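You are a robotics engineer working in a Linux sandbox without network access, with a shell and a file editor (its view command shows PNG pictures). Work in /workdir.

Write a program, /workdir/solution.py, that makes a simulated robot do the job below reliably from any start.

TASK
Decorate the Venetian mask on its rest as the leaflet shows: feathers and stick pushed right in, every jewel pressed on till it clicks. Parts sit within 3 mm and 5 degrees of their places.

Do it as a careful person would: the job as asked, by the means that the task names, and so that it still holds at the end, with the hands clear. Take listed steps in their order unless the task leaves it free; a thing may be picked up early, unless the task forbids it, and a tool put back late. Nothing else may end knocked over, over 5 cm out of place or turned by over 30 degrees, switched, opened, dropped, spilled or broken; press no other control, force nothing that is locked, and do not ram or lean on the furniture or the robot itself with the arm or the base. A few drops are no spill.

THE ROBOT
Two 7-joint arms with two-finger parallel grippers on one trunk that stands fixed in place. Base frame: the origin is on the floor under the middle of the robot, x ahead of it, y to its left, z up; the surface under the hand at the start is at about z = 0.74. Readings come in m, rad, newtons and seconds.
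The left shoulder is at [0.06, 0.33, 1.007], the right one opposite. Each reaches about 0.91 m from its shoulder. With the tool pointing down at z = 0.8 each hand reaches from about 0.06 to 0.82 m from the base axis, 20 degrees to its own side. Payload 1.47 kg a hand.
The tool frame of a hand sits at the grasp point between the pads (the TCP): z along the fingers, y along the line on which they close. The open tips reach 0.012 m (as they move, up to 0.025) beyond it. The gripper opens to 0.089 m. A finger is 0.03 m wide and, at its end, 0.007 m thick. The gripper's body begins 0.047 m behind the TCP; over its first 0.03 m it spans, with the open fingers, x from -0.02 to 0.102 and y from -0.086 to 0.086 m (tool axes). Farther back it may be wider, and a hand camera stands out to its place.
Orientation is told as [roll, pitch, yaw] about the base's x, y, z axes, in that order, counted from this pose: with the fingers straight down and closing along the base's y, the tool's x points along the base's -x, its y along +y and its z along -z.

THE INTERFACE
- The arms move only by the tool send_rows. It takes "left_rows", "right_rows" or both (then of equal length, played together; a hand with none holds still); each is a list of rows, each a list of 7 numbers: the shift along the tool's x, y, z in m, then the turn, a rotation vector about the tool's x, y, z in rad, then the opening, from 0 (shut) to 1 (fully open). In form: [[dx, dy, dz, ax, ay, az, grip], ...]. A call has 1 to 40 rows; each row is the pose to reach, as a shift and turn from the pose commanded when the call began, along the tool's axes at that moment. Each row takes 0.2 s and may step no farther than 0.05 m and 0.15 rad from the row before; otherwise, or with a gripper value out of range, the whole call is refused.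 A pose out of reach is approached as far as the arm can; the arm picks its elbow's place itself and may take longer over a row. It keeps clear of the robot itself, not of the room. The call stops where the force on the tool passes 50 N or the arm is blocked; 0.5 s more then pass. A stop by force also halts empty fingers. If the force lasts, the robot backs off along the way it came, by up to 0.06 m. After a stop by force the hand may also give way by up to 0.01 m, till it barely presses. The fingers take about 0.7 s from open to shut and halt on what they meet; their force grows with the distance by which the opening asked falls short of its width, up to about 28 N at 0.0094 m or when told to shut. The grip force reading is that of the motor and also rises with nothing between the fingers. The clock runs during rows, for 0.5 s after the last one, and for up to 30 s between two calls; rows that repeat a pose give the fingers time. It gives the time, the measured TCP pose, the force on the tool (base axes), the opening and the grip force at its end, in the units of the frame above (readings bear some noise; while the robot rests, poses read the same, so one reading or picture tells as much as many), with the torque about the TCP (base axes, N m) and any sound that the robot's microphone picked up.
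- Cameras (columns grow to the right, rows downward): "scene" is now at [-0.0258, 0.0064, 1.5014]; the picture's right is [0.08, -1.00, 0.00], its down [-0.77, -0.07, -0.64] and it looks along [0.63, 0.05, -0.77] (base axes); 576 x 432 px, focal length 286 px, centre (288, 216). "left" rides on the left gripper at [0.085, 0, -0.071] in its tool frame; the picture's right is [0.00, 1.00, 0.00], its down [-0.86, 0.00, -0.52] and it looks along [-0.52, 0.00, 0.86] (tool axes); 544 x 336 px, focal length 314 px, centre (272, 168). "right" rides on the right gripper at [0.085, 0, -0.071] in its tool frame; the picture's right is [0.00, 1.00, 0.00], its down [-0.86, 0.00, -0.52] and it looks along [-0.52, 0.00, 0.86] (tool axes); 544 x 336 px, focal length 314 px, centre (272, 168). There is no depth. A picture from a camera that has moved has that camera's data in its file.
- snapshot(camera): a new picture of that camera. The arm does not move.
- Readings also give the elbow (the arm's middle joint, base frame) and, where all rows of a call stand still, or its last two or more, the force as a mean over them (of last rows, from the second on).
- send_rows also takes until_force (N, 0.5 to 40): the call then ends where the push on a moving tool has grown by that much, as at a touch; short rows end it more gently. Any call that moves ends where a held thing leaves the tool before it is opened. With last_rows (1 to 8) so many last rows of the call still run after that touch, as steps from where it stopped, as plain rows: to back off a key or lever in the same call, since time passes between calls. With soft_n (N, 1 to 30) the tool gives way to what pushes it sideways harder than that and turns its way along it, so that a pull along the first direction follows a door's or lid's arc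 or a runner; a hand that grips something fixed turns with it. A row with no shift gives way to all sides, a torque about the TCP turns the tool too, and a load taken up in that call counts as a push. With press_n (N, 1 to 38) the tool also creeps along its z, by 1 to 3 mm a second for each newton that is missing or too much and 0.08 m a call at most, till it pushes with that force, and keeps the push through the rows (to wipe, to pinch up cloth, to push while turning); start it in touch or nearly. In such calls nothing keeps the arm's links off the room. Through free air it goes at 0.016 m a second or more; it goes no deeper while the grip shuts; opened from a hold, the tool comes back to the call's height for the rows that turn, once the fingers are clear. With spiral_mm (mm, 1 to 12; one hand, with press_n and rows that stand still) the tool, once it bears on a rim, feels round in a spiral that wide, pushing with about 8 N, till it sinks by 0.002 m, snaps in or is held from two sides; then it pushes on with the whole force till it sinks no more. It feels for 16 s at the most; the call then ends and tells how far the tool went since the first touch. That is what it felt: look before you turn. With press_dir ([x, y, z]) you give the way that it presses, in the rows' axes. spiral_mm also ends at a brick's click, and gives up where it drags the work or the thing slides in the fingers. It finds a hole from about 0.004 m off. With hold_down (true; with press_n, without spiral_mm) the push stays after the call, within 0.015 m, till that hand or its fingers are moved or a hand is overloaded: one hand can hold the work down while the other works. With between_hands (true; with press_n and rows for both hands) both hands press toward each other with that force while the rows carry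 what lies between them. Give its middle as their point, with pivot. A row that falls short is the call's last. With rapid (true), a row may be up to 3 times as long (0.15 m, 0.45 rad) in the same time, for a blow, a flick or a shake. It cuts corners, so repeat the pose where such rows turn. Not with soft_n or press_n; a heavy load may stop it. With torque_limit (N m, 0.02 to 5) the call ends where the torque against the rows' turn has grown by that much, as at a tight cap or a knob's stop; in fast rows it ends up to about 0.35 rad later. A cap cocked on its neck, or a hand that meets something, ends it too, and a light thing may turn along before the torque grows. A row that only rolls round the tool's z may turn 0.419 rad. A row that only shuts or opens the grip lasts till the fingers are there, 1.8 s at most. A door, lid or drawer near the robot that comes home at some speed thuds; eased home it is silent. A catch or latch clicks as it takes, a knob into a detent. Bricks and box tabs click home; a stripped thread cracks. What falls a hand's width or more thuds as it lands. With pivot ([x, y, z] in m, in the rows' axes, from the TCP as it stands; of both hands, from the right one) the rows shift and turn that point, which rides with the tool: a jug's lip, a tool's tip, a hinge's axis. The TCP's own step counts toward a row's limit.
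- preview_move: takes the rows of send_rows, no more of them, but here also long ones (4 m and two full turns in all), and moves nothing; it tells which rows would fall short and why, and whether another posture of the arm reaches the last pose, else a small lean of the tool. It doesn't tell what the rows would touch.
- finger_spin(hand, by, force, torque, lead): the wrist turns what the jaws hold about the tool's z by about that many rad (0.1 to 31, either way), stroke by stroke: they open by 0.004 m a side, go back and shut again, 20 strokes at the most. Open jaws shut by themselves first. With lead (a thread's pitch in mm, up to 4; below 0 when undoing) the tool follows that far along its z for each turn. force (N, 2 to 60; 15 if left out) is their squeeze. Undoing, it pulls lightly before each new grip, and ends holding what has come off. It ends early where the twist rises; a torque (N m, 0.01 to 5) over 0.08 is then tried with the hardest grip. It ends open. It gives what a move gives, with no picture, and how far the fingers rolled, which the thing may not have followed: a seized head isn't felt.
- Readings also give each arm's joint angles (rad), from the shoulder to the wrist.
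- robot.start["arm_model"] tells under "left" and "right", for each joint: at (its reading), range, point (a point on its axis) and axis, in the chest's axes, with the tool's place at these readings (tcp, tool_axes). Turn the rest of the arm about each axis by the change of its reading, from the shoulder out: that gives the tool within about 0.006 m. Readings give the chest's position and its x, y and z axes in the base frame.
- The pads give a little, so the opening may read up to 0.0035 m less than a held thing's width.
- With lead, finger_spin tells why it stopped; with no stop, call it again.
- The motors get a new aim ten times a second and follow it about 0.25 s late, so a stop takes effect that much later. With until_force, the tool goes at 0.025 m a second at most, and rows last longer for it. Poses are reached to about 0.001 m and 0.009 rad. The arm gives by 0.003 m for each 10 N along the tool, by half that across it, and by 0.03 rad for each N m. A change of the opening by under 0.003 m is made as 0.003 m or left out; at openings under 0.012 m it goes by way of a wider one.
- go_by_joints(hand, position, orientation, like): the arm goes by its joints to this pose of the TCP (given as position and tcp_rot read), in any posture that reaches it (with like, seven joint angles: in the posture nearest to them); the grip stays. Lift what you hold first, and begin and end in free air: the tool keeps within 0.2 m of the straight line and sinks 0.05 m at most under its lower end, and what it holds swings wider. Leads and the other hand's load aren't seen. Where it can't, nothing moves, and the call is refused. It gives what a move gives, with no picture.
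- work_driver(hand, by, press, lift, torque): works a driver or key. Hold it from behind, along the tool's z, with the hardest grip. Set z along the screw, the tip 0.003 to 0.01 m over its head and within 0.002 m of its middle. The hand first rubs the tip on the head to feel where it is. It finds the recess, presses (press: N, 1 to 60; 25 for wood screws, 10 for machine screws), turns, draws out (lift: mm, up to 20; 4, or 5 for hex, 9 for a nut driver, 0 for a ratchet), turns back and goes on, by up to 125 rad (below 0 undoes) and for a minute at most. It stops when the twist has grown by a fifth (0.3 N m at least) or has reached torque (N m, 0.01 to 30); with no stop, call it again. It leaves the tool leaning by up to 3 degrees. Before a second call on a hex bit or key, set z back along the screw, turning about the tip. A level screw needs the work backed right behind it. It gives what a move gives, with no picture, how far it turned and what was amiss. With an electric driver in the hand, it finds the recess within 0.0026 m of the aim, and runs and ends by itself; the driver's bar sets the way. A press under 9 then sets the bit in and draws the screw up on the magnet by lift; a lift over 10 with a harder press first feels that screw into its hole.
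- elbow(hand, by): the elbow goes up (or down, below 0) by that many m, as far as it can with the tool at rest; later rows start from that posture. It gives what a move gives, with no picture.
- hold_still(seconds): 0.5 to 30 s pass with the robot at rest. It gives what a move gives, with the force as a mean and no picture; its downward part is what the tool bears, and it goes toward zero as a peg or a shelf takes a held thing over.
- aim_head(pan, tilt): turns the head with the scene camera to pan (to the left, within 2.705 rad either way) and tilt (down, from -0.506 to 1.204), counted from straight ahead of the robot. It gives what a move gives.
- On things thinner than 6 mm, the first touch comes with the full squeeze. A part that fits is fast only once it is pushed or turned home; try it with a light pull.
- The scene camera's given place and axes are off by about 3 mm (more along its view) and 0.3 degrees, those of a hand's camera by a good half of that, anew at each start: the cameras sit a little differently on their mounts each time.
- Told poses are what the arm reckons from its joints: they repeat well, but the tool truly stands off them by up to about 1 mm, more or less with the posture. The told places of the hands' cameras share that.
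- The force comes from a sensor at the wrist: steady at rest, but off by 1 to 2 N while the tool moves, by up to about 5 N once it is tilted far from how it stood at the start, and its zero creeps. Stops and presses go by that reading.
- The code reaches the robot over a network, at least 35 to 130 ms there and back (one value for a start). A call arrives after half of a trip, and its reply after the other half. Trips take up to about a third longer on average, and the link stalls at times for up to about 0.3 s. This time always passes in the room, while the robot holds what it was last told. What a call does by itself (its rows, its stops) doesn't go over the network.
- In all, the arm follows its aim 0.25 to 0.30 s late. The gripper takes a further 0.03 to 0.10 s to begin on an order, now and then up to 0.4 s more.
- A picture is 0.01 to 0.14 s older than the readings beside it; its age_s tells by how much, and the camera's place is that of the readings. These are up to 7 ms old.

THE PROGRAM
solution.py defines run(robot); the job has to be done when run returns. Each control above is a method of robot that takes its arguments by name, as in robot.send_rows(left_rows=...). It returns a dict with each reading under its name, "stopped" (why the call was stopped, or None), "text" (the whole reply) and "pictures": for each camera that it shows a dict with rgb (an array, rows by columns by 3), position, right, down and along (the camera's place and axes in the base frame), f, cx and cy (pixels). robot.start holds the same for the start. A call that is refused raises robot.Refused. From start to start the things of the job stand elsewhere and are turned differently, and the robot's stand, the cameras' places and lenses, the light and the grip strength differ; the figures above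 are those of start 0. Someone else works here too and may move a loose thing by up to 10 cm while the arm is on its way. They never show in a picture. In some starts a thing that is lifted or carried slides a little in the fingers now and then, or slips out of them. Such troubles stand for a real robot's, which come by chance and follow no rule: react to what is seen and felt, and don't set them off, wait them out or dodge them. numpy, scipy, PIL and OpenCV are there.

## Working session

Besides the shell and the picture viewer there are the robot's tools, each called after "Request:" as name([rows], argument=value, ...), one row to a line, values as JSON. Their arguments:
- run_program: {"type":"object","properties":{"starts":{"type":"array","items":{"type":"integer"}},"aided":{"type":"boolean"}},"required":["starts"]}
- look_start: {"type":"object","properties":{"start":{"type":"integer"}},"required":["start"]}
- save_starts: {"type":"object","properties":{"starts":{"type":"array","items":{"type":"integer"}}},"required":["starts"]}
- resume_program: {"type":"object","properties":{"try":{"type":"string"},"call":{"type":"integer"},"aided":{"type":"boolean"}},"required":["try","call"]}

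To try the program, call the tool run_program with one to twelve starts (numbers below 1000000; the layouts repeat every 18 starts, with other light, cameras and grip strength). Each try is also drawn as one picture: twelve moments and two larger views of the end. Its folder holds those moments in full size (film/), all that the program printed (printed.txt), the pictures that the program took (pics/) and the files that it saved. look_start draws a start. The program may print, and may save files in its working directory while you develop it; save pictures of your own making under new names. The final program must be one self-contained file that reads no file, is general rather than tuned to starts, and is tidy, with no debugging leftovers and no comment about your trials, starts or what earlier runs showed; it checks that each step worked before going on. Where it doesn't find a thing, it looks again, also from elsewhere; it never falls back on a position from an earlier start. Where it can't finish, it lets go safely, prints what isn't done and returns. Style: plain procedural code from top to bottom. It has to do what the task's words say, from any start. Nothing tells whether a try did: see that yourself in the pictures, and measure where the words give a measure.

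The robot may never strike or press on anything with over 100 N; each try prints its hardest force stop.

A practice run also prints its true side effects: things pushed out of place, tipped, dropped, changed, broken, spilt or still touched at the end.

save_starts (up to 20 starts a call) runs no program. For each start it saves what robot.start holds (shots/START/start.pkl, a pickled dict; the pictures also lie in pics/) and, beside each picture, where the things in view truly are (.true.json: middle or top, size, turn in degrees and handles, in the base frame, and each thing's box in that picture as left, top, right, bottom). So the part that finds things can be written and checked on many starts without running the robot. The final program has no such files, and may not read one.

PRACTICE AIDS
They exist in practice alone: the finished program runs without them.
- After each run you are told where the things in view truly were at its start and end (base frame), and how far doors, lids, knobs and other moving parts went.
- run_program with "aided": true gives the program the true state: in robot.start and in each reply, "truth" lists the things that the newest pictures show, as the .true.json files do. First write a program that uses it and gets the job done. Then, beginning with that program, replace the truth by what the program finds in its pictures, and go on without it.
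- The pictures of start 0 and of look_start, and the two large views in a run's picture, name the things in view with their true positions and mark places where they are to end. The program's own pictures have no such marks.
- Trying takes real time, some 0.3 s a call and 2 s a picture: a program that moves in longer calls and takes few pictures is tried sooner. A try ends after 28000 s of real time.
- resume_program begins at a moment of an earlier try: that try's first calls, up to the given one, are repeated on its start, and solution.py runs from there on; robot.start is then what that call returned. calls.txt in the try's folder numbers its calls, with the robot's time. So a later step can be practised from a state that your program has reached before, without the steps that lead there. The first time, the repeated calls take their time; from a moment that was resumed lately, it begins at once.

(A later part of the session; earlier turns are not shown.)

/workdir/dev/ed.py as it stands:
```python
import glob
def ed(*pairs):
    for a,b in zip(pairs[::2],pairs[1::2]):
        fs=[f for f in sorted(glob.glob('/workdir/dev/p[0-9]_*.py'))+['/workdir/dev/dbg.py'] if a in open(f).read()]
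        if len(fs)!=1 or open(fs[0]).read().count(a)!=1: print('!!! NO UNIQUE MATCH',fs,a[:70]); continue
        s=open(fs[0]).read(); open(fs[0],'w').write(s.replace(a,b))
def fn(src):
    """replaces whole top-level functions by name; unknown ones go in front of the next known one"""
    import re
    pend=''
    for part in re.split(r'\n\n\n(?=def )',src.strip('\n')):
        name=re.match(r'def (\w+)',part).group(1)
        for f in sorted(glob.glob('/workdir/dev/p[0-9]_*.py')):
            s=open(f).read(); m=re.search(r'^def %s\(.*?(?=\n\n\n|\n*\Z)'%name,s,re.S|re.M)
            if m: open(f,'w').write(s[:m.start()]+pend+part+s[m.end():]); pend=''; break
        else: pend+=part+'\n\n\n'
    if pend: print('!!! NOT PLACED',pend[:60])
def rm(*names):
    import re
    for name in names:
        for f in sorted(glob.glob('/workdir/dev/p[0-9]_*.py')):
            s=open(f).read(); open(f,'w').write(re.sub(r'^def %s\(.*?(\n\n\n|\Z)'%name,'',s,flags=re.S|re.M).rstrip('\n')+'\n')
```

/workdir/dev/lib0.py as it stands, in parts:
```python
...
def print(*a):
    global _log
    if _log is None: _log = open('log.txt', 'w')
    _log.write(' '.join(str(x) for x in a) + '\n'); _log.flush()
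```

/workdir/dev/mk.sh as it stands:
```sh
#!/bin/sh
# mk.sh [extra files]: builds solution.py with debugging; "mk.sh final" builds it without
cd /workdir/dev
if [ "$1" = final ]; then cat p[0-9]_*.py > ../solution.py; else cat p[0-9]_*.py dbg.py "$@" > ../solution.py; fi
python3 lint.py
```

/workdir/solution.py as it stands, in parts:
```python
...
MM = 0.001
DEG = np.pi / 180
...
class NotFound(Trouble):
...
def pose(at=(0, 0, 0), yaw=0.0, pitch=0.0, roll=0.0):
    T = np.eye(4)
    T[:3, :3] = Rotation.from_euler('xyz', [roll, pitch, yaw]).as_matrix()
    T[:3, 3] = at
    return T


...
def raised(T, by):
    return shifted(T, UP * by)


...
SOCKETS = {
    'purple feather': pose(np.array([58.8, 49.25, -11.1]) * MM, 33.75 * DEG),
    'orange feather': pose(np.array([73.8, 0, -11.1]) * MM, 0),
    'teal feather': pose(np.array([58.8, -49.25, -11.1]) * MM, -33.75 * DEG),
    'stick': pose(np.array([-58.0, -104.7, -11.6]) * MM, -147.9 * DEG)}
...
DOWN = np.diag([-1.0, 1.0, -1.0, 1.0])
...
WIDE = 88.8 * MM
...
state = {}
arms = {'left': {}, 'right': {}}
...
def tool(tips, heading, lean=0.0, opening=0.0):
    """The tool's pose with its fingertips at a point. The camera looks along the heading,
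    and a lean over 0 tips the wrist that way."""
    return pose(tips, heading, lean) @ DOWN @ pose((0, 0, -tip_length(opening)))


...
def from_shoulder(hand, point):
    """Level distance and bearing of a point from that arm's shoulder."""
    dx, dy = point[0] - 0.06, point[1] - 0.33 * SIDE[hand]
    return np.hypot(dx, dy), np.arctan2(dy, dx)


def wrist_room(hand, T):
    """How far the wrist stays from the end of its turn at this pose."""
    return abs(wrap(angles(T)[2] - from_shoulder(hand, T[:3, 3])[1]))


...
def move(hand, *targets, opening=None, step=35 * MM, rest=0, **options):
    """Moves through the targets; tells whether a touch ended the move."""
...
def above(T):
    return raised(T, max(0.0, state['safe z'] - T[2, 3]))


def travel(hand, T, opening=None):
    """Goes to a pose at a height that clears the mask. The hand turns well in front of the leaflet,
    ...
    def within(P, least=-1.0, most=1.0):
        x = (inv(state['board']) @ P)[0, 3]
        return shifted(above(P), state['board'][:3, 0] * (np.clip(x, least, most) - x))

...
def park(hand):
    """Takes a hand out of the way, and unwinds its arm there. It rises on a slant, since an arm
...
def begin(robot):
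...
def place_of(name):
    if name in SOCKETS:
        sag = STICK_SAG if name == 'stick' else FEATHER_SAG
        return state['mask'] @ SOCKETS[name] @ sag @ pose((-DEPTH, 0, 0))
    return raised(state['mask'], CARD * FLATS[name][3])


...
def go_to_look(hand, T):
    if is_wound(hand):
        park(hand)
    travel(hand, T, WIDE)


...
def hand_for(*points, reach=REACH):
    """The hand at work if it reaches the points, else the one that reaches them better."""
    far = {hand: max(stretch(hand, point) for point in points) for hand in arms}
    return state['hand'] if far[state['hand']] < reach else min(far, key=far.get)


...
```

Request:
run_program(starts=[293], aided=true)

```text
start 293: the program ran to its end; ended at 90 s after 50 calls; force stops 0; side effects: none; picture: runs/043_start293/film.png
truly, at the start (base frame, m): lilac crown middle [0.663, 0.36, 0.761], turned -90.0 degrees; pink petal middle [0.666, 0.228, 0.761], turned -90.0 degrees; left yellow brow middle [0.544, 0.365, 0.761], turned -90.0 degrees; left pink frill middle [0.566, 0.235, 0.761], turned -90.0 degrees; right yellow brow middle [0.528, -0.305, 0.761], turned -90.0 degrees; right pink frill middle [0.526, -0.175, 0.761], turned -90.0 degrees; purple feather middle [0.706, -0.248, 0.765], turned -180.0 degrees; orange feather middle [0.652, -0.305, 0.765], turned -180.0 degrees; teal feather middle [0.598, -0.248, 0.765], turned -180.0 degrees; gold stick middle [0.433, -0.281, 0.765], turned -180.0 degrees; red jewel middle [0.463, 0.092, 0.758], turned -90.0 degrees; white pearl stud middle [0.452, 0.315, 0.758], turned 90.0 degrees; green jewel middle [0.463, 0.137, 0.757], turned -90.0 degrees; green jewel middle [0.418, 0.137, 0.757], turned -90.0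 degrees; blue jewel middle [0.463, 0.182, 0.757], turned -90.0 degrees; blue jewel middle [0.369, 0.177, 0.746], turned -32.0 degrees
truly, at the end (base frame, m): lilac crown middle [0.663, 0.36, 0.761], turned -90.0 degrees; pink petal middle [0.666, 0.228, 0.761], turned -90.0 degrees; left yellow brow middle [0.544, 0.365, 0.761], turned -90.0 degrees; left pink frill middle [0.566, 0.235, 0.761], turned -90.0 degrees; right yellow brow middle [0.528, -0.305, 0.761], turned -90.0 degrees; right pink frill middle [0.526, -0.175, 0.761], turned -90.0 degrees; purple feather middle [0.706, -0.248, 0.765], turned -180.0 degrees; orange feather middle [0.652, -0.305, 0.765], turned -180.0 degrees; teal feather middle [0.598, -0.248, 0.765], turned -180.0 degrees; gold stick middle [0.433, -0.281, 0.765], turned -180.0 degrees; red jewel middle [0.463, 0.092, 0.758], turned -90.0 degrees; white pearl stud middle [0.452, 0.315, 0.758], turned 90.0 degrees; green jewel middle [0.463, 0.137, 0.757], turned -90.0 degrees; green jewel middle [0.418, 0.137, 0.757], turned -90.0 degrees; blue jewel middle [0.463, 0.182, 0.757], turned -90.0 degrees; blue jewel middle [0.369, 0.177, 0.746], turned -32.0 degrees
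[577.5  -8.7 873.8]
  180 l [ 0.87  0.88 -0.41  1.11  0.33  1.21  0.48] elbow [0.24 0.15 1.16] at [605.1 -69.9 859.7]
  180 l [ 0.87  0.88 -0.41  1.11  0.33  1.21  0.48] elbow [0.24 0.15 1.16] at [604.8 -70.6 859.7]
  elbow up l [ 0.79  0.86 -0.27  1.12  0.21  1.19  0.53] elbow [0.25 0.16 1.16] at [604.9 -70.6 858.8]
[] 44.5
park l [ 0.38 -0.78 -0.94  2.28 -0.61  1.42 -1.51] elbow [-0.09  0.44  1.24] at [ 299.4  600.3 1002.7]
unwound r [ 0.47 -0.87 -0.97  2.27 -0.68  1.49 -1.44] elbow [-0.1  -0.46  1.22] at [ 299.6 -600.2 1004.5]
  0 r [ 0.68 -0.83 -0.88  2.42 -0.66  1.38 -1.45] elbow [-0.07 -0.48  1.23] at [ 360.4 -479.9  977.1]
  0 r [ 1.   -0.63 -0.92  2.42 -0.6   1.19 -1.52] elbow [ 0.02 -0.48  1.26] at [ 421.3 -359.9  950.1]
  0 r [ 1.45 -0.27 -1.15  2.29 -0.42  0.96 -1.76] elbow [ 0.1  -0.39  1.29] at [ 481.9 -240.1  922.8]
  0 r [ 1.4   0.37 -1.02  2.02  0.28  0.85 -2.45] elbow [ 0.13 -0.21  1.27] at [ 541.7 -120.5  893.4]
  0 r [ 1.16  0.7  -0.75  1.59  0.46  0.9  -2.75] elbow [ 0.18 -0.14  1.21] at [601.6   0.4 865.8]
  0 r [ 1.1   0.78 -0.69  1.46  0.46  0.93 -2.79] elbow [ 0.2  -0.14  1.19] at [617.7  29.6 859.1]
  0 r [ 0.69  1.19 -0.56  0.61  0.46  1.26 -2.74] elbow [ 0.3  -0.17  1.07] at [720.4  29.8 859. ]
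  elbow up r [ 0.69  1.19 -0.56  0.61  0.46  1.26 -2.74] elbow [ 0.3  -0.17  1.07] at [720.4  29.9 859.4]
[] 64.2
park r [ 0.4  -0.79 -0.95  2.27 -0.62  1.43 -1.5 ] elbow [-0.1  -0.44  1.24] at [ 300.3 -600.7 1003.4]
unwound r [ 0.47 -0.86 -0.97  2.27 -0.68  1.49 -1.44] elbow [-0.1  -0.46  1.22] at [ 299.9 -599.6 1004. ]
  180 r [ 0.55 -0.75 -0.81  2.43 -0.54  1.32 -0.97] elbow [-0.07 -0.45  1.24] at [ 356.2 -479.4  978.6]
  180 r [ 0.68 -0.49 -0.68  2.45 -0.34  1.11 -0.56] elbow [ 0.   -0.42  1.28] at [ 411.1 -356.5  950.9]
  180 r [ 0.86 -0.14 -0.61  2.3  -0.11  0.97 -0.24] elbow [ 0.08 -0.35  1.3 ] at [ 467.4 -234.   925.2]
  180 r [ 0.92  0.23 -0.5   1.99  0.13  0.95  0.01] elbow [ 0.15 -0.26  1.28] at [ 521.9 -113.4  898.5]
  180 r [ 0.92  0.64 -0.45  1.49  0.3   1.09  0.29] elbow [ 0.21 -0.17  1.21] at [576.6   8.9 872.3]
  180 r [ 0.87  0.88 -0.42  1.11  0.34  1.21  0.48] elbow [ 0.24 -0.15  1.16] at [605.2  70.  859.9]
  180 r [ 0.88  0.88 -0.42  1.11  0.34  1.21  0.48] elbow [ 0.24 -0.15  1.16] at [604.8  70.5 858.3]
  elbow up r [ 0.8   0.86 -0.28  1.11  0.22  1.19  0.53] elbow [ 0.25 -0.16  1.16] at [605.4  70.4 859.1]
[] 84.8
park r [ 0.38 -0.78 -0.94  2.27 -0.61  1.43 -1.51] elbow [-0.1  -0.44  1.24] at [ 299.1 -600.3 1003.9]
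```

```bash
cd /workdir; cp dev/final_042.py solution.py; cat $(ls -d runs/04*_start293 | tail -1)/printed.txt
```

```text
park l [-0.12 -0.49 -0.61  2.31 -0.28  1.26 -1.81] elbow [-0.04  0.35  1.29] at [ 299.9  600.8 1004.3]
park r [ 0.43 -0.82 -0.96  2.27 -0.64  1.46 -1.48] elbow [-0.1  -0.45  1.23] at [ 299.5 -600.8 1004.6]
unwound l [ 0.48 -0.87 -0.97  2.26 -0.69  1.49 -1.44] elbow [-0.1   0.46  1.22] at [ 300.3  600.2 1003.9]
  0 l [ 0.69 -0.83 -0.9   2.41 -0.67  1.38 -1.47] elbow [-0.06  0.49  1.23] at [363.2 485.9 975.7]
  0 l [ 1.03 -0.63 -0.97  2.41 -0.63  1.18 -1.57] elbow [0.02 0.48 1.26] at [427.5 371.7 945.5]
  0 l [ 1.51 -0.3  -1.25  2.29 -0.46  0.95 -1.83] elbow [0.11 0.4  1.29] at [490.5 258.8 917.4]
  0 l [ 2.5  -0.47 -2.    2.   -0.67  0.95 -1.91] elbow [0.21 0.38 1.26] at [554.  144.9 888. ]
  0 l [ 2.94 -0.81 -2.16  1.59 -0.89  1.04 -2.12] elbow [0.3  0.34 1.19] at [617.3  29.3 859.5]
  0 l [ 2.93 -0.81 -2.16  1.6  -0.9   1.03 -2.11] elbow [0.3  0.34 1.19] at [616.8  30.  859.4]
  0 l [ 3.06 -1.41 -1.58  0.95 -1.57  1.54 -2.27] elbow [0.35 0.3  1.05] at [720.4  29.5 858.5]
  elbow up l [ 3.06 -1.41 -1.58  0.95 -1.57  1.54 -2.27] elbow [0.35 0.3  1.05] at [720.8  30.2 859. ]
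[] 22.6
park l [ 0.97 -1.49 -0.91  2.19 -1.08  2.04 -1.06] elbow [-0.07  0.59  1.06] at [ 300.7  599.7 1004.2]
unwound l [ 0.47 -0.87 -0.97  2.27 -0.69  1.49 -1.43] elbow [-0.1   0.46  1.22] at [ 299.4  600.1 1003.6]
  180 l [ 0.54 -0.75 -0.81  2.44 -0.53  1.32 -0.97] elbow [-0.07  0.45  1.25] at [355.4 477.6 977.5]
  180 l [ 0.69 -0.5  -0.69  2.45 -0.35  1.12 -0.55] elbow [-0.    0.42  1.28] at [410.6 355.5 951.6]
  180 l [ 0.83 -0.16 -0.58  2.31 -0.1   0.96 -0.24] elbow [0.08 0.35 1.3 ] at [465.1 235.4 926.3]
  180 l [ 0.89  0.23 -0.48  1.98  0.13  0.96  0.02] elbow [0.15 0.26 1.28] at [521.7 112.2 899.5]
  180 l [ 0.91  0.63 -0.44  1.49  0.29  1.09  0.29] elbow [0.21 0.18 1.21] at [577.5  -8.7 873.8]
  180 l [ 0.87  0.88 -0.41  1.11  0.33  1.21  0.48] elbow [0.24 0.15 1.16] at [605.1 -69.9 859.7]
  180 l [ 0.87  0.88 -0.41  1.11  0.33  1.21  0.48] elbow [0.24 0.15 1.16] at [604.8 -70.6 859.7]
  elbow up l [ 0.79  0.86 -0.27  1.12  0.21  1.19  0.53] elbow [0.25 0.16 1.16] at [604.9 -70.6 858.8]
[] 44.5
park l [ 0.38 -0.78 -0.94  2.28 -0.61  1.42 -1.51] elbow [-0.09  0.44  1.24] at [ 299.4  600.3 1002.7]
unwound r [ 0.47 -0.87 -0.97  2.27 -0.68  1.49 -1.44] elbow [-0.1  -0.46  1.22] at [ 299.6 -600.2 1004.5]
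  0 r [ 0.68 -0.83 -0.88  2.42 -0.66  1.38 -1.45] elbow [-0.07 -0.48  1.23] at [ 360.4 -479.9  977.1]
  0 r [ 1.   -0.63 -0.92  2.42 -0.6   1.19 -1.52] elbow [ 0.02 -0.48  1.26] at [ 421.3 -359.9  950.1]
  0 r [ 1.45 -0.27 -1.15  2.29 -0.42  0.96 -1.76] elbow [ 0.1  -0.39  1.29] at [ 481.9 -240.1  922.8]
  0 r [ 1.4   0.37 -1.02  2.02  0.28  0.85 -2.45] elbow [ 0.13 -0.21  1.27] at [ 541.7 -120.5  893.4]
  0 r [ 1.16  0.7  -0.75  1.59  0.46  0.9  -2.75] elbow [ 0.18 -0.14  1.21] at [601.6   0.4 865.8]
  0 r [ 1.1   0.78 -0.69  1.46  0.46  0.93 -2.79] elbow [ 0.2  -0.14  1.19] at [617.7  29.6 859.1]
  0 r [ 0.69  1.19 -0.56  0.61  0.46  1.26 -2.74] elbow [ 0.3  -0.17  1.07] at [720.4  29.8 859. ]
  elbow up r [ 0.69  1.19 -0.56  0.61  0.46  1.26 -2.74] elbow [ 0.3  -0.17  1.07] at [720.4  29.9 859.4]
[] 64.2
park r [ 0.4  -0.79 -0.95  2.27 -0.62  1.43 -1.5 ] elbow [-0.1  -0.44  1.24] at [ 300.3 -600.7 1003.4]
unwound r [ 0.47 -0.86 -0.97  2.27 -0.68  1.49 -1.44] elbow [-0.1  -0.46  1.22] at [ 299.9 -599.6 1004. ]
  180 r [ 0.55 -0.75 -0.81  2.43 -0.54  1.32 -0.97] elbow [-0.07 -0.45  1.24] at [ 356.2 -479.4  978.6]
  180 r [ 0.68 -0.49 -0.68  2.45 -0.34  1.11 -0.56] elbow [ 0.   -0.42  1.28] at [ 411.1 -356.5  950.9]
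  180 r [ 0.86 -0.14 -0.61  2.3  -0.11  0.97 -0.24] elbow [ 0.08 -0.35  1.3 ] at [ 467.4 -234.   925.2]
  180 r [ 0.92  0.23 -0.5   1.99  0.13  0.95  0.01] elbow [ 0.15 -0.26  1.28] at [ 521.9 -113.4  898.5]
  180 r [ 0.92  0.64 -0.45  1.49  0.3   1.09  0.29] elbow [ 0.21 -0.17  1.21] at [576.6   8.9 872.3]
  180 r [ 0.87  0.88 -0.42  1.11  0.34  1.21  0.48] elbow [ 0.24 -0.15  1.16] at [605.2  70.  859.9]
  180 r [ 0.88  0.88 -0.42  1.11  0.34  1.21  0.48] elbow [ 0.24 -0.15  1.16] at [604.8  70.5 858.3]
  elbow up r [ 0.8   0.86 -0.28  1.11  0.22  1.19  0.53] elbow [ 0.25 -0.16  1.16] at [605.4  70.4 859.1]
[] 84.8
park r [ 0.38 -0.78 -0.94  2.27 -0.61  1.43 -1.51] elbow [-0.1  -0.44  1.24] at [ 299.1 -600.3 1003.9]
```

```bash
cd /workdir/dev; mkdir -p bak14; cp p[0-9]_*.py bak14/; cat > e18.py <<'E'
from ed import ed
ed("""    way = [within(P, most=40 * MM) for P in (now, T) if turns]
""", """    way = [within(P, most=40 * MM) for P in (now, T) if turns]
    folded = arms[hand]['joints'][1] < 0 and arms[hand]['taken'] is None
    if turns and folded and wrist_room(hand, T) < 65 * DEG:
        # Turning far while the arm unfolds would swing its first joint to the end of its travel.
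        way.insert(1, pose(way[1][:3, 3], from_shoulder(hand, T[:3, 3])[1] + np.pi) @ DOWN)
""",
"""    travel(hand, above(G), WIDE)
    out, aside =""", """    go_to_look(hand, above(G))
    out, aside =""")
E
python3 e18.py; cat > y2.py <<'E'

np.set_printoptions(precision=1, suppress=True, linewidth=200)
def run(robot):
    begin(robot); state['safe z']=.845
    for h in arms: park(h)
    for m in ((.577,.03),(.577,-.07),(.527,-.07),(.427,-.07),(.477,.13),(.477,-.02)):
        state['mask']=state['board']=pose((*m,.777)); print(m)
        for name in SOCKETS:
            G=place_of(name)@tool((75*MM,0,0),0,-10*DEG); state['hand']='left'; h=hand_for(G[:3,3],reach=0)
            arms[h]['strained']=True; move(h,raised(arms[h]['aim'],.03))
            try:
                go_to_look(h,above(G)); T=above(place_of(name)@tool((98*MM,0,0),0,-10*DEG)); travel(h,T)
                print(' ',name[:6],h[0],arms[h]['joints'],'off',(arms[h]['at']-T)[:3,3]*1e3,round(wrist_room(h,T)/DEG))
            except Trouble as e: print(' ',name,e,arms[h]['joints'])
E
cat p[0-9]_*.py y2.py > ../solution.py
```

```text
(no output)
```

Request:
run_program(starts=[293], aided=true)

```text
start 293: the program ran to its end; ended at 408 s after 141 calls; force stops 0; side effects: none; picture: runs/044_start293/film.png
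truly, at the start (base frame, m): lilac crown middle [0.663, 0.36, 0.761], turned -90.0 degrees; pink petal middle [0.666, 0.228, 0.761], turned -90.0 degrees; left yellow brow middle [0.544, 0.365, 0.761], turned -90.0 degrees; left pink frill middle [0.566, 0.235, 0.761], turned -90.0 degrees; right yellow brow middle [0.528, -0.305, 0.761], turned -90.0 degrees; right pink frill middle [0.526, -0.175, 0.761], turned -90.0 degrees; purple feather middle [0.706, -0.248, 0.765], turned -180.0 degrees; orange feather middle [0.652, -0.305, 0.765], turned -180.0 degrees; teal feather middle [0.598, -0.248, 0.765], turned -180.0 degrees; gold stick middle [0.433, -0.281, 0.765], turned -180.0 degrees; red jewel middle [0.463, 0.092, 0.758], turned -90.0 degrees; white pearl stud middle [0.452, 0.315, 0.758], turned 90.0 degrees; green jewel middle [0.463, 0.137, 0.757], turned -90.0 degrees; green jewel middle [0.418, 0.137, 0.757], turned -90.0 degrees; blue jewel middle [0.463, 0.182, 0.757], turned -90.0 degrees; blue jewel middle [0.369, 0.177, 0.746], turned -32.0 degrees
truly, at the end (base frame, m): lilac crown middle [0.663, 0.36, 0.761], turned -90.0 degrees; pink petal middle [0.666, 0.228, 0.761], turned -90.0 degrees; left yellow brow middle [0.544, 0.365, 0.761], turned -90.0 degrees; left pink frill middle [0.566, 0.235, 0.761], turned -90.0 degrees; purple feather middle [0.706, -0.248, 0.765], turned -180.0 degrees; teal feather middle [0.598, -0.248, 0.765], turned -180.0 degrees; gold stick middle [0.433, -0.281, 0.765], turned -180.0 degrees; red jewel middle [0.463, 0.092, 0.758], turned -90.0 degrees; white pearl stud middle [0.452, 0.315, 0.758], turned 90.0 degrees; green jewel middle [0.463, 0.137, 0.757], turned -90.0 degrees; green jewel middle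 [0.418, 0.137, 0.757], turned -90.0 degrees; blue jewel middle [0.463, 0.182, 0.757], turned -90.0 degrees; blue jewel middle [0.369, 0.177, 0.746], turned -32.0 degrees; blue jewel middle [0.463, 0.212, 0.757], turned -139.0 degrees; blue jewel middle [0.361, 0.23, 0.746], turned 101.0 degrees; teal jewel middle [0.443, 0.262, 0.757], turned -39.0 degrees
(0.577, 0.03)
  purple l [ 0.6  0.8 -0.3  1.3  0.1  1.  -2.3] off [-0.7  0.6  0.3] 52
  orange l [ 0.5  1.  -0.1  0.9  0.   1.1 -2.7] off [ 0.1 -0.2 -0.2] 24
  teal f r [ 0.6  0.9 -0.3  1.2  0.1  1.1 -2.2] off [-0.1  0.5  0.6] 57
  stick r [ 1.   0.2 -0.5  2.1  0.1  0.9 -0.2] off [-0.2  0.6  0.8] 177
(0.577, -0.07)
  purple l [ 0.6  1.  -0.2  1.   0.1  1.1 -2.1] off [-0.2  0.4  0.8] 60
  orange r [ 0.5  0.9 -0.1  1.1  0.   1.  -2.8] off [ 0.1 -0.5 -0.4] 21
  teal f r [ 0.5  0.7 -0.3  1.4  0.1  0.9 -2.3] off [-0.7 -0.1 -0.4] 49
  stick r [ 0.9  0.1 -0.6  2.3  0.   0.9 -0.3] off [-0.3 -0.2 -0.1] 164
(0.527, -0.07)
  purple l [ 0.6  0.7 -0.2  1.4 -0.   1.  -2. ] off [0.6 0.9 0.3] 62
  orange r [ 0.5  0.7 -0.1  1.4  0.   0.9 -2.7] off [ 0.5 -0.5 -0.3] 23
  teal f r [ 0.6  0.6 -0.3  1.7  0.1  0.8 -2.3] off [ 0.4 -1.1  0.5] 50
  stick r [ 0.9 -0.1 -0.5  2.5 -0.1  0.8 -0.2] off [ 0.3 -0.8 -0.5] 166
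(0.427, -0.07)
  purple l [ 1.1  0.5 -0.6  1.8  0.2  0.8 -2.1] off [1.3 0.6 0.3] 66
  orange r [ 0.7  0.4 -0.2  1.9  0.   0.7 -2.7] off [-0.6  0.3  0.3] 27
  teal f r [ 0.7  0.3 -0.4  2.1 -0.   0.7 -2.2] off [ 0.5 -0.5 -0.9] 53
  stick r [ 0.8 -0.4 -0.3  2.8 -0.2  0.9  0. ] off [-1.   0.2  0.4] 173
(0.477, 0.13)
  purple l [ 0.6  0.4 -0.4  2.   0.1  0.7 -2.4] off [ 0.5  0.7 -0.6] 45
  orange l [ 0.6  0.5 -0.2  1.8  0.1  0.7 -2.8] off [-0.3 -0.4  0.6] 20
  teal f l [ 1.2  0.7 -0.9  1.7  0.8  0.9  2.6] off [ 0.5  1.1 -1. ] 5
  stick r [ 0.9  0.1 -0.1  2.2  0.1  0.9  0.2] off [-0.3 -0.3  0. ] 165
(0.477, -0.02)
  purple l [ 0.7  0.5 -0.2  1.7 -0.   0.8 -2. ] off [-0.5 -0.6 -0.2] 60
  orange r [ 0.6  0.6 -0.1  1.6 -0.   0.8 -2.6] off [-0.4  0.1 -0.4] 29
  teal f r [ 0.6  0.5 -0.2  1.8 -0.   0.8 -2.1] off [-0.3 -0.3 -0.3] 56
  stick r [ 0.8 -0.1 -0.3  2.6 -0.1  0.8  0. ] off [ 0.7  0.  -0.6] 177
```

```bash
cd /workdir; cp dev/final_042.py solution.py; head -8 $(ls -d runs/04*_start293 | tail -1)/printed.txt
```

```text
(0.577, 0.03)
  purple l [ 0.6  0.8 -0.3  1.3  0.1  1.  -2.3] off [-0.7  0.6  0.3] 52
  orange l [ 0.5  1.  -0.1  0.9  0.   1.1 -2.7] off [ 0.1 -0.2 -0.2] 24
  teal f r [ 0.6  0.9 -0.3  1.2  0.1  1.1 -2.2] off [-0.1  0.5  0.6] 57
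  stick r [ 1.   0.2 -0.5  2.1  0.1  0.9 -0.2] off [-0.2  0.6  0.8] 177
(0.577, -0.07)
  purple l [ 0.6  1.  -0.2  1.   0.1  1.1 -2.1] off [-0.2  0.4  0.8] 60
  orange r [ 0.5  0.9 -0.1  1.1  0.   1.  -2.8] off [ 0.1 -0.5 -0.4] 21
```

```bash
cd /workdir/dev; ./mk.sh final; cp ../solution.py final_045.py; diff final_042.py final_045.py; awk 'length>100' ../solution.py; grep -n -i "debug\|truth\|pickle\|open(" ../solution.py
```

```text
1744 lines
338a339,342
>     folded = arms[hand]['joints'][1] < 0 and arms[hand]['taken'] is None
>     if turns and folded and wrist_room(hand, T) < 65 * DEG:
>         # Turning far while the arm unfolds would swing its first joint to the end of its travel.
>         way.insert(1, pose(way[1][:3, 3], from_shoulder(hand, T[:3, 3])[1] + np.pi) @ DOWN)
1360c1364
<     travel(hand, above(G), WIDE)
---
>     go_to_look(hand, above(G))
```

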